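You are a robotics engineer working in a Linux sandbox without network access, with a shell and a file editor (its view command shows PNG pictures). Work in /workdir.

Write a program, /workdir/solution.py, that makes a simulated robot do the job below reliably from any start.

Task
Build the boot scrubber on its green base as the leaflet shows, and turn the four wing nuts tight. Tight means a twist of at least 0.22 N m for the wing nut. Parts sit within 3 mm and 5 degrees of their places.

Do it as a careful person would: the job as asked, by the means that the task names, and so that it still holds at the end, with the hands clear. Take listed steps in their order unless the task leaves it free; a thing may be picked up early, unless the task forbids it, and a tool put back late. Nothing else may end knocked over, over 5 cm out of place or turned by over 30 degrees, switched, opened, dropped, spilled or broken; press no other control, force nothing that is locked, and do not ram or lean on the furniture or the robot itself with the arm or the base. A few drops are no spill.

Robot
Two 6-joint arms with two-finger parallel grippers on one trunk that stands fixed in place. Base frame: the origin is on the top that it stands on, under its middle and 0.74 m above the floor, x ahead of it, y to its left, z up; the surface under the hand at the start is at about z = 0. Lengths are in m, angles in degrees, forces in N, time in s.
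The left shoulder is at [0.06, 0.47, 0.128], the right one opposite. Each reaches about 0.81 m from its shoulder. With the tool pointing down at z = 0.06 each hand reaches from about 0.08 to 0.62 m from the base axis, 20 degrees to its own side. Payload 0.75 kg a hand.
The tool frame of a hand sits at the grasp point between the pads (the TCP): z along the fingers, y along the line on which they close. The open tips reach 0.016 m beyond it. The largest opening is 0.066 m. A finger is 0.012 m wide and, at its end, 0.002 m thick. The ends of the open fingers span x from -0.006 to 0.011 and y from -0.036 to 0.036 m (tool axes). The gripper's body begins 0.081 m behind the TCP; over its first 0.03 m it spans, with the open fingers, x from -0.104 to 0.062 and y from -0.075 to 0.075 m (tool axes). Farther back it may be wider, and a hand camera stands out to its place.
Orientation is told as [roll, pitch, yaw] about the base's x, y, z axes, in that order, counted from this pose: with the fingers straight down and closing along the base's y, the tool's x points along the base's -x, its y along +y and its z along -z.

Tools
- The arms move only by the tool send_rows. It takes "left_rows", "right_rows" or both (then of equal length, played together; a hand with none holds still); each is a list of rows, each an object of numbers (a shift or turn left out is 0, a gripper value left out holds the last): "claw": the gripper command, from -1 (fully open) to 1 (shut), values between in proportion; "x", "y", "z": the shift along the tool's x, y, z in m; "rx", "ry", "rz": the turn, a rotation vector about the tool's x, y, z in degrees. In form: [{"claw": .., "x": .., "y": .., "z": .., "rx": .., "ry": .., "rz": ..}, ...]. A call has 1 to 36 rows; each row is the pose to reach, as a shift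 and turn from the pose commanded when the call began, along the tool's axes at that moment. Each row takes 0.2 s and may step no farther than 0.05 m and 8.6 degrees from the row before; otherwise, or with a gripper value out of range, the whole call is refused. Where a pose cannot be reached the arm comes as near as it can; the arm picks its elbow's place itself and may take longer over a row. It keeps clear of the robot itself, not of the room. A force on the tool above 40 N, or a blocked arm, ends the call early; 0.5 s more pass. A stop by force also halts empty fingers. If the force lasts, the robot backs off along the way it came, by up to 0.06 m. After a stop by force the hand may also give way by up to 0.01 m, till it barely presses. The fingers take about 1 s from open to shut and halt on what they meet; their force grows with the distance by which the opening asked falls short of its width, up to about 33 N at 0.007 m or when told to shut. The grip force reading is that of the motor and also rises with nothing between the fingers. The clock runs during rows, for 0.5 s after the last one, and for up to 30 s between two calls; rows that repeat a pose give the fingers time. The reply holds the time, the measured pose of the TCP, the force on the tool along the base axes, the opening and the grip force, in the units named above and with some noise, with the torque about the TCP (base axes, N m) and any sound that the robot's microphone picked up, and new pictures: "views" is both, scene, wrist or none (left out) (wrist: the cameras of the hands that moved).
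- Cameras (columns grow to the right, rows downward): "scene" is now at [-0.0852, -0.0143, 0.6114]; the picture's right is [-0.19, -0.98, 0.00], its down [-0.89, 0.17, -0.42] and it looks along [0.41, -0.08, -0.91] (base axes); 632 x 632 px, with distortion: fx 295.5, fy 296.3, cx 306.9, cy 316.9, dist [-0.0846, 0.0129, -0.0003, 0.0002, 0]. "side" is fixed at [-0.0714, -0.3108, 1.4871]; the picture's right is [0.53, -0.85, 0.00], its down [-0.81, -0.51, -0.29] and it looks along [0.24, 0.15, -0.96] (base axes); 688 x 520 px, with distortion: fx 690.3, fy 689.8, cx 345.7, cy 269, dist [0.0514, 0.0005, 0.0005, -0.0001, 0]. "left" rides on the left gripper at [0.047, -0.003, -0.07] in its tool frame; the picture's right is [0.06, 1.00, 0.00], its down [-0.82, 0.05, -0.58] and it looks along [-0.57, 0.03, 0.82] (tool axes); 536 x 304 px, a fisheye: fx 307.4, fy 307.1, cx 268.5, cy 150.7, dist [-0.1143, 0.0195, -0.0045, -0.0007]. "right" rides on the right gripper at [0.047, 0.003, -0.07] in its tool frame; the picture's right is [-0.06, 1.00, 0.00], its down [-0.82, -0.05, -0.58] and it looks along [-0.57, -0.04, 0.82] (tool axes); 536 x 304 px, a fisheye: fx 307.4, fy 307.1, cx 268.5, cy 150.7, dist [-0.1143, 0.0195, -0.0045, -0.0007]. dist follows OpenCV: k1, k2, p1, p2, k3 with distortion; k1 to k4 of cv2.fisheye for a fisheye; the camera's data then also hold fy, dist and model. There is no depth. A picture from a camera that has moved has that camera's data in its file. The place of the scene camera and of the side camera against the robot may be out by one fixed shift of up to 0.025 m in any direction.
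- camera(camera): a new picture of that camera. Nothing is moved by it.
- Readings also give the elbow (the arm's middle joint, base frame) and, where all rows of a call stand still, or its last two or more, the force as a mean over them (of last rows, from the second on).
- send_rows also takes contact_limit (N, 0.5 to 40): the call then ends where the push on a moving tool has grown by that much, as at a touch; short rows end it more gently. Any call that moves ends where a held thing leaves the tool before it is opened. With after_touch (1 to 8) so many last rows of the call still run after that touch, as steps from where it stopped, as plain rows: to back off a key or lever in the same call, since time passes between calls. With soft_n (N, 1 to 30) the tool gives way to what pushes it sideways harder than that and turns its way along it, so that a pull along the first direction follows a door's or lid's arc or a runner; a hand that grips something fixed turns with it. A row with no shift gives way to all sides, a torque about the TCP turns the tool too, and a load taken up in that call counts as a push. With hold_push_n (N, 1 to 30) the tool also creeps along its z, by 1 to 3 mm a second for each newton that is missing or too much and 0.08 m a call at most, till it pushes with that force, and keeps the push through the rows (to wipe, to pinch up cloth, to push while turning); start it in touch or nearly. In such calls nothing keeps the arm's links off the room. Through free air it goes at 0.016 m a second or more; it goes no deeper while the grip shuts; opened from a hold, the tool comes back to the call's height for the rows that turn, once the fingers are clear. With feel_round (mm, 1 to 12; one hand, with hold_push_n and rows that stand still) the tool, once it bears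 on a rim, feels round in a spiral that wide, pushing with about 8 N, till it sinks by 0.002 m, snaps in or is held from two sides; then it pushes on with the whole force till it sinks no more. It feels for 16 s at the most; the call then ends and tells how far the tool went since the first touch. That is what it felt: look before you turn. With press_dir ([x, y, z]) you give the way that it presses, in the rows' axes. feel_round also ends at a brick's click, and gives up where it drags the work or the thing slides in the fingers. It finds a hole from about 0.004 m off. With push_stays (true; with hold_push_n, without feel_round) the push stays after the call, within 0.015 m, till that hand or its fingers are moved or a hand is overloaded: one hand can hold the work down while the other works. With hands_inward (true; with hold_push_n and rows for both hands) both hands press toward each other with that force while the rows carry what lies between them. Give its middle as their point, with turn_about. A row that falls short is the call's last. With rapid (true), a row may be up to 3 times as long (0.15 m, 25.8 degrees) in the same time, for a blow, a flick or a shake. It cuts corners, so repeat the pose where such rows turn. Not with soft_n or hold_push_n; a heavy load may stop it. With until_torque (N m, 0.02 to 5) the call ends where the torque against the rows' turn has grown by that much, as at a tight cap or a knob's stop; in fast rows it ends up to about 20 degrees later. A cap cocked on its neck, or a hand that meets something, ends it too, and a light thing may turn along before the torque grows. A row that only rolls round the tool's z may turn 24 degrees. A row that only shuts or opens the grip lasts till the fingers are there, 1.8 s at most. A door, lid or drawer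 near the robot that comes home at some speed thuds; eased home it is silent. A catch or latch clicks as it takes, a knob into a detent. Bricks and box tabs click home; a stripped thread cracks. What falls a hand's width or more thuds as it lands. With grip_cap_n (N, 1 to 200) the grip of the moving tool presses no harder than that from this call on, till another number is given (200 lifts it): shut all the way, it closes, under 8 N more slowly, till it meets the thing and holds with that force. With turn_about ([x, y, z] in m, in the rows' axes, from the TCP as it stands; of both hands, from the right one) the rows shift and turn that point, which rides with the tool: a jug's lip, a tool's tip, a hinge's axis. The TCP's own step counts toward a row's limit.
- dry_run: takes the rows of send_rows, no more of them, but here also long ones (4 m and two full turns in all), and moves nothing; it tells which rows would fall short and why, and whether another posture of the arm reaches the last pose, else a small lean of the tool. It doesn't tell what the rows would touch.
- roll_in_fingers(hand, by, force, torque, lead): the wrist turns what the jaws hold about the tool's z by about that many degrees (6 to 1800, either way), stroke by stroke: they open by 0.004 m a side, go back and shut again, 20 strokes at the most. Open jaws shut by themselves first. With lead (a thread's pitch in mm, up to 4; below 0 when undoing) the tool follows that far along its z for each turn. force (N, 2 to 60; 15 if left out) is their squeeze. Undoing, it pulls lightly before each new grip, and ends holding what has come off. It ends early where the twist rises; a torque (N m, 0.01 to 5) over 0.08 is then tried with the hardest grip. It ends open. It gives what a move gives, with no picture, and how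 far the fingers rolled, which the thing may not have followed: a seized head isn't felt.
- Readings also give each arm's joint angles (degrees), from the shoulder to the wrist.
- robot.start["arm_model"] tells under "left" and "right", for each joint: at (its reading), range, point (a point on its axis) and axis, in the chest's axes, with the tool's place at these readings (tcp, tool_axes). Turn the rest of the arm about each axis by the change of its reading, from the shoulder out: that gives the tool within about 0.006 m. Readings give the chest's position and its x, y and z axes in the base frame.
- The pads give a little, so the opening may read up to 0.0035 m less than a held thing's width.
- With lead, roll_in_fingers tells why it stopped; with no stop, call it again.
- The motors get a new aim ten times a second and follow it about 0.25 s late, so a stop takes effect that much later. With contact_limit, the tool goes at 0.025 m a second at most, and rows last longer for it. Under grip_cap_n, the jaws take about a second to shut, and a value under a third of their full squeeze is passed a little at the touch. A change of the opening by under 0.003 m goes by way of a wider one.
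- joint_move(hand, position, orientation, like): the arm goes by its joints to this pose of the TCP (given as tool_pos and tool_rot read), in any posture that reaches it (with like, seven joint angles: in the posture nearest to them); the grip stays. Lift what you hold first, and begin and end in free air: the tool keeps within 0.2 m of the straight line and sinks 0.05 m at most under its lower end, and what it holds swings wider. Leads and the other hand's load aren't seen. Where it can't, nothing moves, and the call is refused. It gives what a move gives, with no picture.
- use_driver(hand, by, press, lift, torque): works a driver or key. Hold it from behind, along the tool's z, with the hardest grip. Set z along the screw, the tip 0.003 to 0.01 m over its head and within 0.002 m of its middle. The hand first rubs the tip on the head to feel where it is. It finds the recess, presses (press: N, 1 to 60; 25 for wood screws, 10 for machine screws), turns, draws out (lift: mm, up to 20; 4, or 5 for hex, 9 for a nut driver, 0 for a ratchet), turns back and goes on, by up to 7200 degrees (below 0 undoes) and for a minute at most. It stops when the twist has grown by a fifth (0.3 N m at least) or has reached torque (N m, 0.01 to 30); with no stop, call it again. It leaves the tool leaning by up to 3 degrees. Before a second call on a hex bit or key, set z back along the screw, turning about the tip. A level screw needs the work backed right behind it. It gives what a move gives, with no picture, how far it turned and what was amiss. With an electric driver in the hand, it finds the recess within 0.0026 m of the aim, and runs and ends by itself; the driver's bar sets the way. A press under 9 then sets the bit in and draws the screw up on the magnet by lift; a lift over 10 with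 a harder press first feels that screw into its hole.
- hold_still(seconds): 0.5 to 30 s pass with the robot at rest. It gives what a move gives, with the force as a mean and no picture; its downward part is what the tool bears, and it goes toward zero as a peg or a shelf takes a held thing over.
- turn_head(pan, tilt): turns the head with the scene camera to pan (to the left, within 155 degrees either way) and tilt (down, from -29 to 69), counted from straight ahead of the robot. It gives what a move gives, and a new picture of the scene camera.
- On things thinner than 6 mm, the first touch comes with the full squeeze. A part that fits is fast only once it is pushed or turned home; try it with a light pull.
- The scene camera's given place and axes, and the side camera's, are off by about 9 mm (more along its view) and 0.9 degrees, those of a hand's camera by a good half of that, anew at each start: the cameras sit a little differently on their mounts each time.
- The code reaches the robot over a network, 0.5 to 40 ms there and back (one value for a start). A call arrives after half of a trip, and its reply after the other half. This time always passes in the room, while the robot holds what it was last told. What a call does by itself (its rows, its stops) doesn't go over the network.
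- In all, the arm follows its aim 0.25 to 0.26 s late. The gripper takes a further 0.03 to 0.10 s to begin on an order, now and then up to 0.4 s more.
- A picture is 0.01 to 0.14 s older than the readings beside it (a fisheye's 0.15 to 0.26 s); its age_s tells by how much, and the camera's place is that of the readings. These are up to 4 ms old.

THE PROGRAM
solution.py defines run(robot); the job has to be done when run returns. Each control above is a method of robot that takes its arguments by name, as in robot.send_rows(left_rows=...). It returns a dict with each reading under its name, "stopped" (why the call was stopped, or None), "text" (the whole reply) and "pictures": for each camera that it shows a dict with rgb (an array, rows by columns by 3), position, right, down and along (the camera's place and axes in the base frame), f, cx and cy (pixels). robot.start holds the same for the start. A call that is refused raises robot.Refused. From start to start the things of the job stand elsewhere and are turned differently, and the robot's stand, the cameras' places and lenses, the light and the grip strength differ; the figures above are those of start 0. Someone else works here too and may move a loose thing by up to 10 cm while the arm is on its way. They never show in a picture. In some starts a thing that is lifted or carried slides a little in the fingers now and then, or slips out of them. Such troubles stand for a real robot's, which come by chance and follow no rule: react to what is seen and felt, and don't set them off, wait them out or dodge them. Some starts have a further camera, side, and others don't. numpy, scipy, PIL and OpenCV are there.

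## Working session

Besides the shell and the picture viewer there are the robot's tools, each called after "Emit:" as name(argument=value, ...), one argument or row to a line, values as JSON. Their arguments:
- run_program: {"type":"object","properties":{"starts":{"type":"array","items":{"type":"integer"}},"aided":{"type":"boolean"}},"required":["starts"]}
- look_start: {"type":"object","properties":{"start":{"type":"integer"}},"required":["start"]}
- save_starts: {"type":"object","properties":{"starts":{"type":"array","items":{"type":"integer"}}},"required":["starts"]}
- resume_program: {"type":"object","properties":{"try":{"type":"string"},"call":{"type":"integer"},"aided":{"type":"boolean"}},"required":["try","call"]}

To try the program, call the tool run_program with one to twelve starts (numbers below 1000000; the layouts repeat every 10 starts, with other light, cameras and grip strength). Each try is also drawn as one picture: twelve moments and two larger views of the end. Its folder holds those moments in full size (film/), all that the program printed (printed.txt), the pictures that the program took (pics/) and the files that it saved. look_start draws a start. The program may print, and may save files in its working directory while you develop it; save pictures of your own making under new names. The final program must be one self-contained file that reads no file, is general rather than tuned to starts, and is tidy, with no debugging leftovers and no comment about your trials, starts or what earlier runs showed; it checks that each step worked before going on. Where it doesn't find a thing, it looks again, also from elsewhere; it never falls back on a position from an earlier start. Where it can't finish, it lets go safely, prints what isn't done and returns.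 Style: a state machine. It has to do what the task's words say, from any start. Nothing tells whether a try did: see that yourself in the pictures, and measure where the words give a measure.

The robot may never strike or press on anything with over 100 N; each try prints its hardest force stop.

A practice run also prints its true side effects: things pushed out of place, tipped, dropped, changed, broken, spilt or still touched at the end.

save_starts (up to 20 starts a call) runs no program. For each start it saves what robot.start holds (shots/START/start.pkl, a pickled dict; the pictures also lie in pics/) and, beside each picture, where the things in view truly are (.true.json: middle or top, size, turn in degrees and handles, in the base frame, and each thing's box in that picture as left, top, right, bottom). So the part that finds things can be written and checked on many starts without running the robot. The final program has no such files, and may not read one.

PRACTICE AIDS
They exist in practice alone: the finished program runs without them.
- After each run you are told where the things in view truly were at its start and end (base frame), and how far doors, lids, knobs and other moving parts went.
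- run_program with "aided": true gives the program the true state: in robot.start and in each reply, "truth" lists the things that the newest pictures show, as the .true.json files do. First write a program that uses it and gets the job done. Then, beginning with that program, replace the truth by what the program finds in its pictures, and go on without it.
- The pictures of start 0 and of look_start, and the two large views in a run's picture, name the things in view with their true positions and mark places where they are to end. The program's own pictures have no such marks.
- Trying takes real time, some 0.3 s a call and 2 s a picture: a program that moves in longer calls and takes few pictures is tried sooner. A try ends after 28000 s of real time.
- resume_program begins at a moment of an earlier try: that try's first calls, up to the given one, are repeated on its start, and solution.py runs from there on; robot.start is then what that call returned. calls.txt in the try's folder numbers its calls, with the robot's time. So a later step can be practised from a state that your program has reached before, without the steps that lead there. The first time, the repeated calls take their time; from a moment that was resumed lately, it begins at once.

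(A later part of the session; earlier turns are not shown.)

```bash
cd /workdir; diff -ru src_031 src
```

```text
diff -ru src_031/f_search.py src/f_search.py
--- src_031/f_search.py	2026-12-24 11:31:16.603223784 +0000
+++ src/f_search.py	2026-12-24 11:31:16.627625362 +0000
@@ -121,10 +121,12 @@
 
 
 class Traces:
-    """What pictures from several sides show that the known things do not explain."""
+    """What pictures from several sides show that the known things do not explain, but a missing shape may."""
 
-    def __init__(self, views, scene):
+    def __init__(self, views, scene, solids):
         self.views, self.depths, self.gains, self.random = views, [], [], np.random.default_rng(0)
+        self.points, self.normals, self.materials = skin(solids, 160, self.random)
+        self.middle = self.points.mean(0)
         matches = np.maximum(REWARDS, np.eye(12, dtype=np.float32))
         for view in views:
             pixels = np.indices(view.labels.shape)[::-1].reshape(2, -1).T
@@ -144,32 +146,32 @@
             total = total + gains[materials, index] * facing * (norm(toward) < depth[index] + 3 * MM)
         return total / len(self.views)
 
-    def best_poses(self, solids, centre, radius):
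-        """The poses, turned in any way, at which a shape explains most: (score, pose), best first."""
-        random = self.random
-        points, normals, materials = skin(solids, 160, random)
-        middle = points.mean(0)
-        levers = np.maximum(np.sqrt(points.var(0).sum() - points.var(0)), 0.015)
-
-        def scores(places, spins):
-            turned = spins.as_matrix().transpose(0, 2, 1)
-            return self.gain((points - middle) @ turned + places[:, None], materials, normals @ turned).mean(1)
-
+    def scores(self, places, spins):
+        turned = spins.as_matrix().transpose(0, 2, 1)
+        return self.gain((self.points - self.middle) @ turned + places[:, None], self.materials, self.normals @ turned).mean(1)
+
+    def score(self, frame):
+        return self.scores(carry(frame, [self.middle]), Rotation.from_matrix([frame[:3, :3]]))[0]
+
+    def best_poses(self, centre, radius):
+        """The poses, turned in any way, at which the shape explains most, best first."""
+        random, variance = self.random, self.points.var(0)
+        levers = np.maximum(np.sqrt(variance.sum() - variance), 0.015)
         spots = random.uniform((-radius, -radius, 0), (radius, radius, 0.13), (60000, 3)) + centre * (1, 1, 0)
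-        promise = np.max([self.gain(spots, material) for material in set(materials)], 0).clip(0.01) ** 4
+        promise = np.max([self.gain(spots, material) for material in set(self.materials)], 0).clip(0.01) ** 4
         places = spots[random.choice(len(spots), 6000, p=promise / promise.sum())]
         spins = Rotation.from_quat(random.normal(size=(len(places), 4)))
-        score = np.concatenate([scores(places[i:i + 1000], spins[i:i + 1000]) for i in range(0, len(places), 1000)])
+        score = np.concatenate([self.scores(places[i:i + 1000], spins[i:i + 1000]) for i in range(0, len(places), 1000)])
         for count, stride in zip(np.geomspace(100, 12, 30).astype(int), np.geomspace(0.012, MM, 30)):
             kept = np.argsort(-score)[:count].repeat(14)
             steps = stride * random.normal(size=(len(kept), 6)) * (random.random((len(kept), 6)) < 0.5)
             steps[::14] = 0
             places = places[kept] + spins[kept].apply(steps[:, :3])
             spins = spins[kept] * Rotation.from_rotvec(steps[:, 3:] / levers)
-            score = scores(places, spins)
+            score = self.scores(places, spins)
             best = score.reshape(-1, 14).argmax(1) + np.arange(count) * 14
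             places, spins, score = places[best], spins[best], score[best]
-        return [(score[i], pose(places[i], spins[i].as_matrix()) @ pose(-middle)) for i in np.argsort(-score)]
+        return [pose(places[i], spins[i].as_matrix()) @ pose(-self.middle) for i in np.argsort(-score)]
 
 
 def surround(x, y, share, z=0):
@@ -198,6 +200,8 @@
                        (BLADE, 0.2, (-90, 90), (-9, 6), 3), (BLADE, 0.2, (-90, 90), (11.5, 11.5), 31)], 8)
 FALLEN_BAR_PATTERN = Pattern([(STEEL, 0.5, (-88, 88), (-6, 16), 2), (BLADE, 0.25, (-125, 125), (-11, -11), 6),
                               (BLADE, 0.25, (-125, 125), (-11, -11), 22)], 8)
+UPTURNED_BAR_PATTERN = Pattern([(STEEL, 0.3, (-88, 88), (-12, -4), 11), (STEEL, 0.3, (-88, 88), (8, 16), 12),
+                                (BLADE, 0.2, (98, 125), (8, 16), 12), (BLADE, 0.2, (-125, -98), (8, 16), 12)], 8)
 SPACER_PATTERN = Pattern([(BLACK, 0.5, (-4, 4), (-4, 4), 28), (BLACK, 0.5, (-4, 4), (-4, 4), 6),
                           *surround(38, 38, 0.8, 18)], 4, 1 * DEG)
 FALLEN_SPACER_PATTERN = Pattern([(BLACK, 1.0, (-14, 14), (-6, 6), 12), *surround(34, 24, 0.8, 12)], 4, np.pi)
diff -ru src_031/h_kinds.py src/h_kinds.py
--- src_031/h_kinds.py	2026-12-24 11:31:16.603257095 +0000
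+++ src/h_kinds.py	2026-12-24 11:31:16.628012592 +0000
@@ -4,12 +4,14 @@
     """A way to hold a part: the middle of the fingertips goes to `point` (mm, in the part's frame).
 
     With a `roll` the fingers take a fallen part by its top and bottom, or from below. It is then put down
-    with a `lean` (about x, then y), as nearly upright as the hand allows, and tips over by itself."""
+    with a `lean` (about x, then y), as nearly upright as the hand allows, and tips over by itself.
+    `spin` turns the whole grip about the part's own axis."""
 
-    def __init__(self, point, width, slack, yaw, tilt, cost=0.0, roll=0, lean=(0, 0)):
+    def __init__(self, point, width, slack, yaw, tilt, cost=0.0, roll=0, lean=(0, 0), spin=0):
         rolled = turn(X * roll * DEG)
         tip = np.array(point) * MM + rolled @ Z * 5 * MM * abs(np.sin(tilt * DEG))
         self.tool = pose(tip, rolled @ turn(Z * yaw * DEG) @ turn(Y * tilt * DEG) @ DOWN) @ pose(-PAD)
+        self.tool = flat_pose(0, 0, 0, spin * DEG) @ self.tool
         self.width, self.opening = width * MM, (width + 2 * slack) * MM
         self.tilt, self.cost = abs(tilt) * DEG, cost + abs(tilt) / 10
         self.lean = pose(rotation=turn(Y * lean[1] * DEG) @ turn(X * lean[0] * DEG))
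@@ -78,16 +80,20 @@
 BLACK_SOLE, RED_SOLE = sole_kind("black", BLACK, 69), sole_kind("red", RED, 23)
 BAR = Kind("scraper bar", SCRAPER_BAR, 0.2, (-112, 112), (0,), [(68 * a, 0, 22, -90 * a) for a in SIGNS],
            [Posture(BAR_PATTERN, 0.35, yaws=(0, 180)),
-            Posture(FALLEN_BAR_PATTERN, 0.35, (-90, 0, 0), (0, -13, 13), yaws=(0, 180))],
+            Posture(FALLEN_BAR_PATTERN, 0.35, (-90, 0, 0), (0, -13, 13), yaws=(0, 180)),
+            Posture(UPTURNED_BAR_PATTERN, 0.35, (129.4, 0, 0), (0, 12.4, 12.6), yaws=(0, 180))],
            grips([(x, 11.5, 14) for x in (0, 40, -40, 72, -72)], 3, 9),
            grips([(x, 2, 2) for x in (0, 40, -40)], 4, 6, roll=90)
-           + grips([(x, 0, 10) for x in (0, 40, -40)], 26, 7, roll=180, cost=3), hooks((-110, 110), -9, 9, -1))
+           + grips([(x, 0, 10) for x in (0, 40, -40)], 26, 7, roll=180, cost=3)
+           + [grip for grip in grips([(108 * a, -1, 2) for a in SIGNS], 4, 6, roll=-90, cost=8) if grip.tilt < 20 * DEG],
+           hooks((-110, 110), -9, 9, -1))
 SPACER = Kind("spacer tube", SPACER_TUBE, 0.02, (0,), ROUND, [(x, y, 26, 0) for x, y in STUDS],
               [Posture(SPACER_PATTERN, 0.3),
                Posture(FALLEN_SPACER_PATTERN, 0.3, (0, 90, 0), (-17.5, 0, 10.9), yaws=range(0, 180, 30))],
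               grips([(0, 0, 16)], 21.8, 8, ROUND),
               [Grip((3, 0, z), 21.8, 8, 90 - 90 * a, -a * tilt, 0, flip, (flip, max(tilt - 58, 0)))
-               for z, flip in ((17, 0), (18, 180)) for a in SIGNS for tilt in (45, 58, 68, 76)])
+               for z, flip in ((17, 0), (18, 180)) for a in SIGNS for tilt in (45, 58, 68, 76)]
+              + [Grip((0, 4, 17.5), 35, 6, yaw, tilt, 14, 90, (0, 90), -90) for yaw in (0, 180) for tilt in range(-30, 31, 15)])
 SIDE = Kind("side brush", SIDE_BRUSH, 0.16, (-68, 68), (0,), [(0, 112 * a, 61, 90 + 90 * a) for a in SIGNS],
             [Posture(SIDE_PATTERN, 0.45), Posture(FALLEN_SIDE_PATTERN, 0.45, (90, 0, 0), (0, 20, 17))],
             grips([(64 * a, 0, z) for z in (18, 30) for a in SIGNS], 34, 7),
diff -ru src_031/i_bench.py src/i_bench.py
--- src_031/i_bench.py	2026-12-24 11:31:16.603272285 +0000
+++ src/i_bench.py	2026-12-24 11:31:16.627883152 +0000
@@ -1,6 +1,6 @@
 # ---------------------------------------------------------------- what is known of the bench
 
-WALL, LEAST_SUPPORT = 0.765, 0.3
+WALL, PLATE_TOP, LEAST_SUPPORT = 0.765, FEET + 6 * MM, 0.3
 TABLE_TOP = [box((-100, 900), (-900, 900), (-23, -3), TABLE, False)]
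 HEAD_POLE = Body(POLE, pose())
 ROOM = [Body([box((WALL / MM, 800), (-900, 900), (0, 700), CLUTTER, False)], pose()), HEAD_POLE]
@@ -136,7 +136,7 @@
         support = fit(sightings, [belief], (3, 2) if small else (8, 5, 3, 2))
         colours = 0.3 if part.kind in (BAR, NUT) else agreement(view, part, scene)
         few, near = support[0, 1] < 12, norm(gap(part.frame, start)[:3]) < 5 * MM
-        if share(support) > 0.3 and colours > 0.2 and near and not (few and colours > 0.5):
+        if share(support) > max(0.3, 0.5 - colours) and near and not (few and colours > 0.5):
             return True
         part.frame = start
         return colours > (0.5 if few else 0.8) and (few or near)
@@ -194,21 +194,42 @@
             part.frame = frame
         return support >= 0.5
 
+    def lying_flat(self, kind, frame, middle):
+        """The ways near a pose in which a part can lie flat on the table or on the base's plate: (posture, flat pose)."""
+        spot = carry(frame, middle)
+        on_plate = BASE[0].distance(carry(inverse(self.base.frame), spot) * (1, 1, 0)) <= 0
+        for posture, half in itertools.product(kind.postures, (0, np.pi) if kind in (BAR, SIDE) else (0,)):
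+            flat = max((frame @ likeness @ inverse(posture.rest) for likeness in kind.likenesses), key=lambda each: each[2, 2])
+            flat = flat_pose(*spot[:2], posture.level + on_plate * PLATE_TOP, yaw_of(flat) + half)
+            yield posture, flat @ pose(-carry(posture.rest, middle) * (1, 1, 0))
+
     def trace(self, views, part, radius):
         """Finds a fallen part, within the radius of its place, in pictures from several sides. True if it is there."""
         scene, trials = self.bodies(part), []
         for view in views:
             register(view, self.built(), scene)
-        traces = Traces(views, scene + ROOM + [Body(TABLE_TOP, pose())])
-        for score, frame in traces.best_poses(part.solids, part.frame[:3, 3], radius)[:6]:
+        table = Body(TABLE_TOP, pose(Z * 3 * MM))
+        traces, things = Traces(views, scene + ROOM + [table], part.solids), Crowd(scene + [table])
+
+        def weigh(trial, belief, bonus=0.0):
+            support = share(fit([(view, trial, scene + [trial]) for view in views], [belief], (10, 7, 5, 3, 2)))
+            score, off_contact = traces.score(trial.frame), max(abs(things.clearance([trial])) - 3 * MM, 0)
+            trials.append((min(support + score / 2 + bonus - 25 * off_contact, 3 * score), trial.frame))
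+
+        frames = traces.best_poses(part.frame[:3, 3], radius)[:6]
+        for frame in frames:
             trial = Part(part.kind, frame)
-            support = fit([(view, trial, scene + [trial]) for view in views],
-                          [Belief([trial], 4 * MM, 6 * DEG)], (10, 7, 5, 3, 2))
-            trials.append((min(share(support), 2 * score), trial.frame))
-        support, frame = max(trials, key=lambda pair: pair[0])
-        if support > 0.4:
+            weigh(trial, Belief([trial], 4 * MM, 6 * DEG))
+        for frame in (frames[0], max(trials, key=lambda pair: pair[0])[1]):
+            for posture, flat in self.lying_flat(part.kind, frame, traces.middle):
+                trial = Part(part.kind, flat @ posture.rest)
+                search_pose([(view, trial, scene + [trial]) for view in views], flat, (0.016, 0.016, 0, 0, 0, 0), (2 * MM,) * 6)
+                pivot = trial.frame @ inverse(posture.rest)
+                weigh(trial, Belief([trial], np.array([4, 4, 0.5]) * MM, (posture.wobble, 0.3 * DEG, 8 * DEG), pivot), 0.12)
+        merit, frame = max(trials, key=lambda pair: pair[0])
+        if merit > 0.7:
             part.come_to_rest(frame)
-        return support > 0.4
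+        return merit > 0.7
 
     def free_spots(self):
         """Places on the table that are clear of all known things, with the room around each."""
diff -ru src_031/k_plan.py src/k_plan.py
--- src_031/k_plan.py	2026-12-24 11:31:16.603324885 +0000
+++ src/k_plan.py	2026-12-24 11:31:16.628199292 +0000
@@ -6,11 +6,13 @@
 class Move:
     """One arm takes a part with a grip to a target pose: a seat on the base, or a spot on the table."""
 
-    def __init__(self, arm, part, grip, target, seat=None, clearing=None, pull=None):
-        """`clearing` is a part that this one lies in the way of. With a `pull` it is only drawn that way."""
+    def __init__(self, arm, part, grip, target, seat=None, clearing=None, pull=None, entry=None, opening=None):
+        """`clearing` is a part that this one lies in the way of. With a `pull` it is only slid that way.
+
+        `entry` and `opening` tell how the fingers come to the part, where that differs from the grip."""
         self.arm, self.part, self.grip, self.target, self.seat = arm, part, grip, target, seat
         self.clearing, self.pull, self.engaged = clearing, pull, False
-        self.entry, self.opening = grip.tool, grip.opening
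+        self.entry, self.opening = grip.tool if entry is None else entry, opening or grip.opening
 
 
 class Planner:
@@ -169,9 +171,28 @@
         for room, entry, opening, arm, part, grip in sorted(takes, key=lambda take: -take[0])[:4]:
             target = self.spot_for(arm, part, grip, False) if room > 0 else None
             if target is not None:
-                move = Move(arm, part, grip, target)
-                move.entry, move.opening = entry, opening
-                return move
+                return Move(arm, part, grip, target, entry=entry, opening=opening)
+        return None
+
+    def shove(self, parts, arms):
+        """A move that pushes a part, which the fingers cannot get around, into the open; or None."""
+        for length, part, arm in itertools.product((0.04, 0.08, 0.12), parts, arms):
+            crowd, things = Crowd(self.cell.obstacles(arm, part)), Crowd(self.bench.bodies(part) + ROOM)
+            corners, least = part.corners(), min(things.clearance([part]), 0) - MM
+            for heading in yaw_of(part.frame) + np.arange(0, 360, 180 if len(part.kind.holes) > 1 else 30) * DEG:
+                way = turn(Z * heading) @ X
+                frames = [pose(way * done) @ part.frame for done in np.arange(0.01, length + MM, 0.01)]
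+                if (things.clearance([Body(part.solids, frame) for frame in frames]) < least or not on_table(frames[-1][:3, 3])
+                        or not any(self.can_take(arm, crowd, frames[-1], grip) for grip in part.grips)):
+                    continue
+                rear = corners[corners @ way < (corners @ way).min() + 8 * MM]
+                tip = np.r_[rear.mean(0)[:2] - 0.016 * way[:2], rear[:, 2].min() + 2 * MM]
+                for tilt, quarter in itertools.product((0, 20, 35), range(4)):
+                    tool, pull = pointing(tip, heading + quarter * np.pi / 2, tilt * DEG) @ pose(-PAD), way * (length + 0.01)
+                    tools = [raised(tool, 0.04), *between(tool, pose(pull) @ tool, np.linspace(0, 1, 6))]
+                    if (Crowd([part]).clearance(finger_bodies(tool, 0)) > 2 * MM
+                            and min(self.taking_room(arm, crowd, tool, 0), self.hand_room(arm, crowd, tools, 0)) > 1.5 * MM):
+                        return Move(arm, part, part.grips[0], frames[-1], pull=pull, entry=inverse(part.frame) @ tool)
         return None
 
     def drag(self, parts, arms):
@@ -198,8 +219,9 @@
             return self.relay(parts, arms, clearing)
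         close = [part for part in parts if Crowd([self.bench.base]).clearance([part], 0.05) < 0.05]
         fallen, others = [part for part in close if part.astray], [part for part in parts if part not in close]
-        ways = ((self.direct, close), (self.relay, close), (self.squeeze_in, fallen), (self.direct, others),
-                (self.relay, others), (self.clear_way, parts), (self.squeeze_in, parts), (self.drag, parts))
+        ways = ((self.direct, close), (self.relay, close), (self.squeeze_in, fallen), (self.shove, fallen),
+                (self.direct, others), (self.relay, others), (self.clear_way, parts), (self.drag, parts),
+                (self.squeeze_in, parts), (self.shove, parts))
         return next(filter(None, (way(some, arms) for way, some in ways)), None)
 
 
diff -ru src_031/m_job.py src/m_job.py
--- src_031/m_job.py	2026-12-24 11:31:16.603438315 +0000
+++ src/m_job.py	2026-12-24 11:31:16.628521853 +0000
@@ -9,7 +9,7 @@
 
     get_ready -> choose -> inspect -> grasp -> bring -> align -> insert -> lower -> verify -> count_in -> choose
     A wing nut goes insert -> start_nut -> run_down <-> tighten -> verify.
-    A part that no arm can take straight to its seat goes grasp -> lay_down, or inspect -> draw_near.
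+    A part that no arm can take straight to its seat goes grasp -> lay_down, or inspect -> slide.
     With no part in sight, choose -> search. A Setback leads to recover -> review, and from there by
     look_at_seat back into the step or to choose; after too many, to give_up. All ends in finish -> report."""
 
@@ -87,7 +87,7 @@
         return self.take() if self.move.part.astray else self.inspect
 
     def take(self):
-        return self.grasp if self.move.pull is None else self.draw_near
+        return self.grasp if self.move.pull is None else self.slide
 
     def search(self):
         """Looks for parts from other places: with the arms parked elsewhere, then with the hands' cameras."""
@@ -232,17 +232,20 @@
         arm.glide(backed_off(arm.tool, 0.055), 0.06)
         return self.choose
 
-    def draw_near(self):
-        """Reaches over the part with shut fingers and draws it across the table."""
+    def slide(self):
+        """Sets the shut fingers behind the part and slides it along."""
         arm, part = self.move.arm, self.move.part
-        tool = part.frame @ self.move.grip.tool
+        tool = part.frame @ self.move.entry
+        self.planner.failed_grips.append(tool)
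         self.cell.travel(arm, raised(tool, 0.04), 0.0)
         arm.glide(raised(tool, 0.015), 0.03)
         arm.settle(raised(tool, 0.015), PAD[None], 2 * MM)
         arm.glide(tool, 0.015, free=False, contact_limit=15)
         arm.glide(pose(self.move.pull) @ tool, 0.025, free=False, contact_limit=20)
         arm.glide(raised(arm.tool, 0.05), 0.05)
-        part.frame, part.astray, self.surveyed_for = self.move.target, False, None
+        part.frame, self.surveyed_for = self.move.target, None
+        if part.astray:
+            self.hunt(part)
         return self.choose
 
     # -- setting a part on its pegs
```

```bash
cd /workdir; cat src/i_bench.py src/k_plan.py
```

```text
# ---------------------------------------------------------------- what is known of the bench

WALL, PLATE_TOP, LEAST_SUPPORT = 0.765, FEET + 6 * MM, 0.3
TABLE_TOP = [box((-100, 900), (-900, 900), (-23, -3), TABLE, False)]
HEAD_POLE = Body(POLE, pose())
ROOM = [Body([box((WALL / MM, 800), (-900, 900), (0, 700), CLUTTER, False)], pose()), HEAD_POLE]


class Bench:
    def __init__(self):
        self.base, self.leaflet, self.racks, self.parts, self.ruled_out = None, [], [], [], []
        self.head_shift, self.head_turn = np.zeros(3), np.eye(3)
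        self.unexplained, self.upset = np.zeros((0, 3)), set()

    def bodies(self, without=None):
        return ([self.base] * (self.base is not None) + self.leaflet + self.racks
                + [part for part in self.parts if part is not without])

    def seated(self):
        return [part for part in self.parts if part.seat is not None]

    def built(self):
        return [self.base] + self.seated()

    def loose(self, kind):
        return [part for part in self.parts if part.kind is kind and part.seat is None]

    def strays(self):
        return [part for part in self.parts if part.astray]

    def free_seats(self, kind):
        taken = [part.seat for part in self.parts if part.kind is kind]
        return [seat for seat in range(len(kind.seats)) if seat not in taken]

    def seat_frame(self, kind, seat):
        return self.base.frame @ kind.seats[seat]

    def find_base(self, view):
        """Finds the base in a picture whose camera is not yet known well. True if it is there."""
        score, frame = Ground([view]).best(BASE_PATTERN, FEET)
        if score < 0.5:
            return False
        base = Body(BASE, flat_pose(*frame[:3, 3], wrap(yaw_of(frame), np.pi)))
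        support = fit([(view, base, [base])], [Belief([base], 0.02, np.array([2, 2, 5]) * DEG)], (8, 5, 3, 2))
        if share(support) < 0.4:
            return False
        self.base = Body(BASE, flat_pose(*base.frame[:2, 3], FEET, yaw_of(base.frame)))
        view.frame = self.base.frame @ inverse(base.frame) @ view.frame
        return True

    def learn_head(self, view):
        self.head_shift, self.head_turn = view.eye - view.given[:3, 3], view.given[:3, :3].T @ view.frame[:3, :3]

    def head_frame(self, view):
        return pose(view.given[:3, 3] + self.head_shift, view.given[:3, :3] @ self.head_turn)

    def place_head(self, view):
        """Finds the pose of the head's camera by the base."""
        view.frame, built = self.head_frame(view), self.built()
        nudge = best_nudge([(view, body, built) for body in built], pose(), (0.03, 0.03, 0, 0, 0, 0), (3 * MM,) * 6)
        view.frame = inverse(nudge) @ view.frame
        fit([(view, self.base, built)], [Belief([view], 4 * MM, 0.4 * DEG)], (4, 3, 2))

    def track_base(self, view, reach, least):
        """Looks for the base within reach of its place, and moves it there with all that is on it.

        A move of less than `least` is put down to the head's camera instead."""
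        view.frame, step = self.head_frame(view), 4 * MM
        built = [Body(body.solids, body.frame) for body in self.built()]
        sightings = [(view, body, built) for body in built]
        nudge = best_nudge(sightings, self.base.frame, (reach, reach, 0, 0, 0, reach / 0.2), (step,) * 5 + (2 * DEG,))
        for body in built:
            body.frame = nudge @ body.frame
        found = share(fit(sightings, [Belief(built, (step, step, 1e-5), (1e-4, 1e-4, 2 * DEG))], (4, 3, 2, 2))) > 0.52
        if found and norm(built[0].corners() - self.base.corners()).max() < least:
            view.frame = self.base.frame @ inverse(built[0].frame) @ view.frame
            self.learn_head(view)
        elif found:
            place(self.built(), [body.frame for body in built])
        return found

    def find_leaflet(self, views):
        score, frame = Ground(views).best(LEAFLET_PATTERN, yaws=np.arange(-44, 45, 2) * DEG)
        if score > 0.5:
            self.leaflet = [Body(LEAFLET, frame)]
            fit([(view, *self.leaflet, self.leaflet) for view in views],
                [Belief(self.leaflet, (0.015, 0.015, 1e-4), np.array([0.1, 1, 4]) * DEG)], (8, 5, 3))

    def rule_out(self, part):
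        """Forgets a part that is not where it was thought to be."""
        self.parts.remove(part)
        self.ruled_out.append(part)

    def postures(self, kind):
        return [posture for posture in kind.postures if kind in self.upset or not posture.fallen]

    def take_stock(self, views, whole_table=True):
        """Finds the loose parts. Wide pictures replace what was known of them, near ones add to it."""
        former = [part for part in self.parts if part.seat is None and not part.astray and whole_table]
        self.parts = [part for part in self.parts if part not in former]
        ground = Ground(views)
        ground.explain(self.leaflet + [HEAD_POLE], 4)
        ground.crop_to_table()
        ground.explain([self.base] + self.parts)
        for kind in SEARCH_ORDER:
            wanted = len(self.free_seats(kind))
            while 0 < wanted and len(self.loose(kind)) < wanted + 2 * (kind is NUT):
                postures = self.postures(kind)[:1 if kind is NUT else None]
                score, frame, posture = max(((*ground.best(posture.pattern, posture.level), posture)
                                             for posture in postures), key=lambda match: match[0])
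                if score < posture.least_score * (1 if whole_table else 0.85):
                    break
                part = Part(kind, frame @ posture.rest)
                ground.explain([part])
                if not part.is_among(self.ruled_out, 0.015) and part.corners()[:, 0].max() < WALL:
                    self.parts.append(part)
            for part in former:
                if part.kind is kind and not part.is_among(self.parts, 0.03):
                    if len(self.loose(kind)) < wanted or (wanted and kind is NUT and ground.hides(part.frame[:3, 3])):
                        self.parts.append(part)
        if not self.racks and len(self.loose(STRIP)) == 2:
            self.racks = [Body(RACK, flattened(part.frame)) for part in self.loose(STRIP)]
        if whole_table:
            strange = ~np.isin(ground.layer(4 * MM), (TABLE, CLUTTER, PAPER)).reshape(ground.shape)
            cells = ground.cells[ndimage.binary_opening(strange, np.ones((3, 3))).ravel()]
            self.unexplained = np.c_[cells, np.zeros(len(cells))]

    def still_there(self, view, part):
        """Checks a part's measured place in a picture from close above it, and refines it."""
        scene, start = self.bodies(), part.frame
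        sightings, small = [(view, part, scene)], len(part.kind.holes) == 1
        if small:
            search_pose(sightings, pose(start[:3, 3]), (3 * MM, 3 * MM, 0, 0, 0, 24 * DEG), (0.75 * MM,) * 5 + (2 * DEG,))
        belief = Belief([part], np.array([1, 1, 0.5]) * MM, np.array([0.1, 0.1, 4 if small else 1]) * DEG,
                        pose(part.frame[:3, 3]))
        support = fit(sightings, [belief], (3, 2) if small else (8, 5, 3, 2))
        colours = 0.3 if part.kind in (BAR, NUT) else agreement(view, part, scene)
        few, near = support[0, 1] < 12, norm(gap(part.frame, start)[:3]) < 5 * MM
        if share(support) > max(0.3, 0.5 - colours) and near and not (few and colours > 0.5):
            return True
        part.frame = start
        return colours > (0.5 if few else 0.8) and (few or near)

    def try_posture(self, view, part, posture, flat):
        """Fits the part in a posture near a flat pose. Returns the support that it finds, and its pose."""
        kind, trial = part.kind, Part(part.kind, flat @ posture.rest)
        sightings = [(view, trial, self.bodies(part) + [trial])]
        span, swing = (0.012, 15 * DEG) if len(kind.holes) == 1 else (0.012, 1.4 * posture.pattern.yaw_step)
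        search_pose(sightings, flat, (span, span, 0, 0, 0, swing * (kind is not SPACER or posture.fallen)),
                    (1.2 * MM,) * 5 + (swing / 4,))
        if kind is BAR:
            search_along(sightings, 0.06)
        pivot = trial.frame @ inverse(posture.rest)
        belief = Belief([trial], np.array([3, 3, 1]) * MM, (posture.wobble, 0.3 * DEG, 6 * DEG), pivot)
        return fit(sightings, [belief], (6, 4, 3, 2)), trial.frame

    def pinpoint(self, view, part):
        """Measures a loose part in a hand's picture. False if it is not near its place."""
        kind, centre = part.kind, part.frame[:3, 3]
        radius = 0.06 if kind in self.upset else 0.03
        ground = Ground([view], centre, radius + 0.17, 2 * MM)
        alike = (kind, BLACK_SOLE) if kind is SPACER else (kind,)
        ground.explain([body for body in self.bodies(part) if getattr(body, "kind", kind) in alike], 0)
        trials = []
        for posture in self.postures(kind):
            reach = radius + norm(posture.pattern.anchor)
            score, flat = ground.best(posture.pattern, posture.level, lambda cells: norm(cells - centre[:2]) < reach)
            if score < 0.7 * posture.least_score or norm(flat[:2, 3] - centre[:2]) > radius:
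                if kind is not BAR or posture.fallen:
                    continue
                flat = flattened(part.frame)
            trials += [self.try_posture(view, part, posture, flat @ flat_pose(0, 0, 0, yaw)) for yaw in posture.yaws]
        trials = [(share(support) + share(support, nearly=True), frame)
                  for support, frame in trials if share(support) >= LEAST_SUPPORT]
        if trials:
            part.frame = max(trials, key=lambda pair: pair[0])[1]
        return bool(trials)

    def find_on_pegs(self, view, part, target):
        """Looks for the part anywhere between its seat and the tops of its pegs. True if it is there."""
        kind, scene = part.kind, self.bodies(part)
        travel = kind.peg + self.base.frame[2, 3] - target[2, 3]
        register(view, self.built(), scene)
        trials = []
        for height, yaw in itertools.product(np.arange(0, travel, 0.008), kind.postures[0].yaws if kind is NUT else [0]):
            trial = Part(kind, target @ flat_pose(0, 0, height, yaw))
            sightings = [(view, trial, scene + [trial])]
            search_pose(sightings, trial.frame, (0, 0, 0.005, 0, 5 * DEG * (len(kind.holes) > 1), 15 * DEG * (kind is NUT)),
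                        (1, 1, MM, 1, 0.7 * DEG, 4 * DEG))
            belief = Belief([trial], np.array([0.5, 0.5, 2]) * MM, np.array([1, 1, 6 if kind is NUT else 0.3]) * DEG)
            trials.append((share(fit(sightings, [belief], (4, 3, 2))), trial.frame))
        support, frame = max(trials, key=lambda pair: pair[0])
        if support >= 0.5:
            part.frame = frame
        return support >= 0.5

    def lying_flat(self, kind, frame, middle):
        """The ways near a pose in which a part can lie flat on the table or on the base's plate: (posture, flat pose)."""
        spot = carry(frame, middle)
        on_plate = BASE[0].distance(carry(inverse(self.base.frame), spot) * (1, 1, 0)) <= 0
        for posture, half in itertools.product(kind.postures, (0, np.pi) if kind in (BAR, SIDE) else (0,)):
            flat = max((frame @ likeness @ inverse(posture.rest) for likeness in kind.likenesses), key=lambda each: each[2, 2])
            flat = flat_pose(*spot[:2], posture.level + on_plate * PLATE_TOP, yaw_of(flat) + half)
            yield posture, flat @ pose(-carry(posture.rest, middle) * (1, 1, 0))

    def trace(self, views, part, radius):
        """Finds a fallen part, within the radius of its place, in pictures from several sides. True if it is there."""
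        scene, trials = self.bodies(part), []
        for view in views:
            register(view, self.built(), scene)
        table = Body(TABLE_TOP, pose(Z * 3 * MM))
        traces, things = Traces(views, scene + ROOM + [table], part.solids), Crowd(scene + [table])

        def weigh(trial, belief, bonus=0.0):
            support = share(fit([(view, trial, scene + [trial]) for view in views], [belief], (10, 7, 5, 3, 2)))
            score, off_contact = traces.score(trial.frame), max(abs(things.clearance([trial])) - 3 * MM, 0)
            trials.append((min(support + score / 2 + bonus - 25 * off_contact, 3 * score), trial.frame))

        frames = traces.best_poses(part.frame[:3, 3], radius)[:6]
        for frame in frames:
            trial = Part(part.kind, frame)
            weigh(trial, Belief([trial], 4 * MM, 6 * DEG))
        for frame in (frames[0], max(trials, key=lambda pair: pair[0])[1]):
            for posture, flat in self.lying_flat(part.kind, frame, traces.middle):
                trial = Part(part.kind, flat @ posture.rest)
                search_pose([(view, trial, scene + [trial]) for view in views], flat, (0.016, 0.016, 0, 0, 0, 0), (2 * MM,) * 6)
                pivot = trial.frame @ inverse(posture.rest)
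                weigh(trial, Belief([trial], np.array([4, 4, 0.5]) * MM, (posture.wobble, 0.3 * DEG, 8 * DEG), pivot), 0.12)
        merit, frame = max(trials, key=lambda pair: pair[0])
        if merit > 0.7:
            part.come_to_rest(frame)
        return merit > 0.7

    def free_spots(self):
        """Places on the table that are clear of all known things, with the room around each."""
        spots = np.array(list(itertools.product(np.arange(0.08, 0.5, 0.02), np.arange(-0.4, 0.41, 0.025), [0.0])))
        room = np.full(len(spots), np.inf)
        for solid, back, wire in Crowd(self.bodies() + ROOM).pieces:
            room = np.minimum(room, solid.distance(carry(back, spots + Z * max(wire[:, 2].min(), 0))))
        if len(self.unexplained):
            room = np.minimum(room, norm(spots[:, None] - self.unexplained[::3]).min(1))
        free = (room > 0.035) & (norm(spots) > 0.115)
        return spots[free], room[free]


# ---------------------------------------------------------------- choosing the next move

FIRST_TWIST, LAST_TWIST = -140 * DEG, 150 * DEG


class Move:
    """One arm takes a part with a grip to a target pose: a seat on the base, or a spot on the table."""

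    def __init__(self, arm, part, grip, target, seat=None, clearing=None, pull=None, entry=None, opening=None):
        """`clearing` is a part that this one lies in the way of. With a `pull` it is only slid that way.

        `entry` and `opening` tell how the fingers come to the part, where that differs from the grip."""
        self.arm, self.part, self.grip, self.target, self.seat = arm, part, grip, target, seat
        self.clearing, self.pull, self.engaged = clearing, pull, False
        self.entry, self.opening = grip.tool if entry is None else entry, opening or grip.opening


class Planner:
    def __init__(self, cell):
        self.cell, self.bench = cell, cell.bench
        self.failed_grips = []

    def hand_room(self, arm, crowd, tools, opening):
        """The least room that the hand has at the poses; below zero if one is out of reach."""
        palms = np.array([backed_off(tool, 0.1)[:3, 3] for tool in tools]) - SHOULDERS[arm.side]
        if not all(map(arm.reaches, tools)) or ((norm(palms[:, :2]) < 0.175) & (palms[:, 2] < 0.03)).any():
            return -1.0
        return min(crowd.clearance(arm.bodies(joints_for(arm.side, tool), opening)[3:], 8 * MM) for tool in tools)

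    def taking_room(self, arm, crowd, tool, opening):
        if any(norm(gap(tool, failed) * (1, 1, 1, 0.1, 0.1, 0.1)) < 0.012 for failed in self.failed_grips):
            return -1.0
        return self.hand_room(arm, crowd, [tool, backed_off(tool)], opening)

    def can_take(self, arm, crowd, frame, grip):
        return self.taking_room(arm, crowd, frame @ grip.tool, grip.opening) > 2.5 * MM

    def hover_height(self, kind, target):
        """How far over its seat a part is brought before it is lowered."""
        return max(kind.peg, 0.05) + 0.014 + FEET - target[2, 3]

    def seatings(self, arm, part, grip, crowd):
        """Where the arm can best set a part held with the grip: (cost, seat, target), or None."""
        kind, found = part.kind, []
        strays = Crowd([other for other in self.bench.strays() if other is not part])
        for seat, spin in itertools.product(self.bench.free_seats(kind), kind.turns):
            target = self.bench.seat_frame(kind, seat) @ spin
            tools = [raised(target @ grip.tool, height) for height in (0, self.hover_height(kind, target))]
            if kind is NUT and arm is self.cell.arms_near(target[:3, 3])[0]:
                tools = needed = [arm.leaned(tool) for tool in tools]
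            else:
                needed = [tools[0]] + [rocked(raised(tools[1], 0.005), sign * 3 * DEG) for sign in SIGNS]
            if all(map(arm.reaches, needed)):
                joints = joints_for(arm.side, tools[1])
                stretch = max(0, 45 * DEG - joints[2]) / (10 * DEG)
                twist = joints[5] - arm.offsets[5] - (FIRST_TWIST if kind is NUT else 0)
                found.append((stretch + abs(twist) / (90 * DEG), seat, target, tools))
        for cost, seat, target, tools in sorted(found, key=lambda entry: entry[0]):
            room = self.hand_room(arm, crowd, tools, grip.width + 4 * MM)
            way = [Body(kind.solids, raised(target, height)) for height in np.arange(0, 0.11, 0.02)]
            if room > (3 * MM if kind is SPACER else 0) and strays.clearance(way, 2 * MM) > MM:
                return cost, seat, target
        return None

    def widest_release(self, arm, grip):
        """How far the fingers can open where they are, and on their way up."""
        crowd, tools = Crowd(self.cell.obstacles(arm)), [arm.tool, raised(arm.tool, 0.03)]
        openings = grip.width + np.array([14, 9, 4]) * MM
        return next((opening for opening in openings
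                     if crowd.clearance([body for tool in tools for body in finger_bodies(tool, opening)]) > 1.5 * MM),
                    openings[-1])

    def direct_grips(self, kind):
        return [grip for grip in kind.grips if grip.tilt <= (0 if kind is NUT else 17 * DEG)]

    def direct(self, parts, arms):
        """The best move that takes one of the parts straight to a seat, or None."""
        best = (np.inf, None)
        for part, arm in itertools.product(parts, arms):
            crowd = Crowd(self.cell.obstacles(arm, part))
            for grip in self.direct_grips(part.kind) if part.upright else ():
                tool = part.frame @ grip.tool
                if grip.cost >= best[0] or not arm.reaches(tool):
                    continue
                cost = grip.cost + abs(joints_for(arm.side, tool)[5]) / (150 * DEG)
                if cost < best[0] and self.can_take(arm, crowd, part.frame, grip):
                    seating = self.seatings(arm, part, grip, crowd)
                    if seating and cost + seating[0] < best[0]:
                        best = cost + seating[0], Move(arm, part, grip, seating[2], seating[1])
        return best[1]

    def spot_for(self, arm, part, grip, onward=True, away_from=None):
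        """A pose on the table where the arm can put the part, and from where it can go on to a seat."""
        crowds = {each: Crowd(self.cell.obstacles(each, part)) for each in self.cell.arms}
        things = Crowd(self.bench.bodies(part) + ROOM + [each.bodies()[0] for each in self.cell.arms])
        takers = [(each, hold) for each in self.cell.arms for hold in self.direct_grips(part.kind)[:12]
                  if onward and self.seatings(each, part, hold, crowds[each])]
        spots, room = self.bench.free_spots()
        stretch = [norm(spots - SHOULDERS[each.side]) for each in {arm, *(each for each, _ in takers[:1])}]
        cost = np.maximum(np.max(stretch, 0), 0.42) + 0.2 * norm(spots - part.frame[:3, 3]) - np.minimum(room, 0.08)
        if away_from is not None:
            cost += norm(spots - away_from.frame[:3, 3]) < 0.2
        lean, tool = grip.lean, grip.lean @ grip.tool
        for spot in spots[np.argsort(cost)[:250 if grip in part.kind.rescues else 70]]:
            frames = [flat_pose(*spot, yaw) for yaw in np.arange(0, 360, 22.5) * DEG]
            frames = [frame for frame in frames if arm.reaches(frame @ tool, 5 * DEG)]
            for frame in sorted(frames, key=lambda frame: abs(joints_for(arm.side, frame @ tool)[3:] * (1, 0, 1)).sum()):
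                if (things.clearance([Body(part.solids, frame), Body(part.solids, frame @ lean)], 0.02) >= 0.018
                        and self.can_take(arm, crowds[arm], frame @ lean, grip)
                        and (not onward or any(each.reaches(frame @ hold.tool, 9 * DEG)
                                               and self.can_take(each, crowds[each], frame, hold)
                                               for each, hold in takers))):
                    return frame @ lean
        return None

    def relay(self, parts, arms, clearing=None):
        """A move that brings one of the parts to a better place on the table, or None."""
        takes = [(grip.cost + abs(joints_for(arm.side, part.frame @ grip.tool)[5]) / (150 * DEG), arm, part, grip)
                 for part, arm in itertools.product(parts, arms) for grip in part.grips
                 if arm.reaches(part.frame @ grip.tool)]
        crowds = {(arm, part): Crowd(self.cell.obstacles(arm, part)) for part in parts for arm in arms}
        possible = (take[1:] for take in sorted(takes, key=lambda take: take[0])
                    if self.can_take(take[1], crowds[take[1:3]], take[2].frame, take[3]))
        for arm, part, grip in itertools.islice(possible, 4):
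            target = self.spot_for(arm, part, grip, clearing is None, clearing)
            if target is None and (part.astray or not part.upright):
                target = self.spot_for(arm, part, grip, False)
            if target is not None:
                return Move(arm, part, grip, target, clearing=clearing)
        return None

    def clear_way(self, parts, arms):
        """A move that takes away a loose part which keeps the hands from one of the parts, or None."""
        for part, other in itertools.product(parts, self.bench.parts):
            if other is not part and other.seat is None and Crowd([other]).clearance([part], 0.06) < 0.06:
                crowds = {arm: Crowd([body for body in self.cell.obstacles(arm, part) if body is not other])
                          for arm in arms}
                if any(arm.reaches(part.frame @ grip.tool) and self.can_take(arm, crowds[arm], part.frame, grip)
                       for arm in arms for grip in part.grips):
                    move = self.relay([other], self.cell.arms, part)
                    if move:
                        return move
        return None

    def tightest_entry(self, arm, crowd, part, grip):
        """How the fingers best get at a wedged part: less open, less deep, aside or canted. (room, entry, opening)"""
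        itself, along = Crowd([part]), 10 * (len(part.kind.holes) > 1) or 2

        def merit(values):
            *shift, cant, narrowing = values
            entry = grip.tool @ pose(PAD + np.array(shift) * MM, turn(X * cant * DEG)) @ pose(-PAD)
            tool, opening = part.frame @ entry, grip.opening - narrowing * MM
            room = min(self.taking_room(arm, crowd, tool, opening), itself.clearance(finger_bodies(tool, opening)) - MM)
            return min(room, 3 * MM) - 0.02 * MM * np.abs(values).sum(), entry, opening

        best = np.zeros(5)
        choices = ((-along, 0, along), (-2, 0, 2), (-3, 0), (-24, -16, -8, 0, 8, 16, 24), (0, 3, 6))
        for axis in (3, 4, 2, 0, 1, 3, 4):
            best = max((np.where(np.arange(5) == axis, value, best) for value in choices[axis]),
                       key=lambda values: merit(values)[0])
        return merit(best)

    def squeeze_in(self, parts, arms):
        """A move that takes a wedged part, with hardly any room for the fingers, to a free place; or None."""
        takes = []
        for part, arm in itertools.product(parts, arms):
            crowd = Crowd(self.cell.obstacles(arm, part))
            rooms = {grip: self.taking_room(arm, crowd, part.frame @ grip.tool, grip.opening) for grip in part.grips}
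            takes += [(*self.tightest_entry(arm, crowd, part, grip), arm, part, grip)
                      for grip in sorted(rooms, key=rooms.get)[-14:] if rooms[grip] > -1]
        for room, entry, opening, arm, part, grip in sorted(takes, key=lambda take: -take[0])[:4]:
            target = self.spot_for(arm, part, grip, False) if room > 0 else None
            if target is not None:
                return Move(arm, part, grip, target, entry=entry, opening=opening)
        return None

    def shove(self, parts, arms):
        """A move that pushes a part, which the fingers cannot get around, into the open; or None."""
        for length, part, arm in itertools.product((0.04, 0.08, 0.12), parts, arms):
            crowd, things = Crowd(self.cell.obstacles(arm, part)), Crowd(self.bench.bodies(part) + ROOM)
            corners, least = part.corners(), min(things.clearance([part]), 0) - MM
            for heading in yaw_of(part.frame) + np.arange(0, 360, 180 if len(part.kind.holes) > 1 else 30) * DEG:
                way = turn(Z * heading) @ X
                frames = [pose(way * done) @ part.frame for done in np.arange(0.01, length + MM, 0.01)]
                if (things.clearance([Body(part.solids, frame) for frame in frames]) < least or not on_table(frames[-1][:3, 3])
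                        or not any(self.can_take(arm, crowd, frames[-1], grip) for grip in part.grips)):
                    continue
                rear = corners[corners @ way < (corners @ way).min() + 8 * MM]
                tip = np.r_[rear.mean(0)[:2] - 0.016 * way[:2], rear[:, 2].min() + 2 * MM]
                for tilt, quarter in itertools.product((0, 20, 35), range(4)):
                    tool, pull = pointing(tip, heading + quarter * np.pi / 2, tilt * DEG) @ pose(-PAD), way * (length + 0.01)
                    tools = [raised(tool, 0.04), *between(tool, pose(pull) @ tool, np.linspace(0, 1, 6))]
                    if (Crowd([part]).clearance(finger_bodies(tool, 0)) > 2 * MM
                            and min(self.taking_room(arm, crowd, tool, 0), self.hand_room(arm, crowd, tools, 0)) > 1.5 * MM):
                        return Move(arm, part, part.grips[0], frames[-1], pull=pull, entry=inverse(part.frame) @ tool)
        return None

    def drag(self, parts, arms):
        """A move that draws one end of a part, which lies too far away to be gripped, toward a shoulder."""
        for length, part, arm in itertools.product((0.09, 0.06, 0.035), parts, arms):
            if not part.upright or norm(part.frame[:2, 3] - SHOULDERS[arm.side][:2]) < 0.55:
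                continue
            crowd, things = Crowd(self.cell.obstacles(arm, part)), Crowd(self.bench.bodies(part) + ROOM)
            for grip in sorted(part.kind.draws, key=lambda grip: grip.tilt):
                tool = part.frame @ grip.tool
                pull = -unit(tool[:3, 2] * (1, 1, 0)) * length
                end = np.sign(grip.tool[0, 3]) * abs(part.kind.holes).max()
                pivot = pose(carry(part.frame, -0.6 * end * X))
                swing = np.cross(part.frame[:3, 0], pull)[2] / (1.6 * end)
                frames = [pivot @ flat_pose(0, 0, 0, swing * done) @ inverse(pivot) @ part.frame for done in (0.5, 1)]
                if (self.hand_room(arm, crowd, [raised(tool, 0.04), tool, pose(pull) @ tool], 0) > MM
                        and things.clearance([Body(part.solids, frame) for frame in frames], 0.01) > 5 * MM):
                    return Move(arm, part, grip, frames[1], pull=pull)
        return None

    def best_move(self, parts, arms, clearing=None):
        """Parts on or close to the base go first: what is built there would soon be in the hand's way."""
        if clearing is not None:
            return self.relay(parts, arms, clearing)
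        close = [part for part in parts if Crowd([self.bench.base]).clearance([part], 0.05) < 0.05]
        fallen, others = [part for part in close if part.astray], [part for part in parts if part not in close]
        ways = ((self.direct, close), (self.relay, close), (self.squeeze_in, fallen), (self.shove, fallen),
                (self.direct, others), (self.relay, others), (self.clear_way, parts), (self.drag, parts),
                (self.squeeze_in, parts), (self.shove, parts))
        return next(filter(None, (way(some, arms) for way, some in ways)), None)
```

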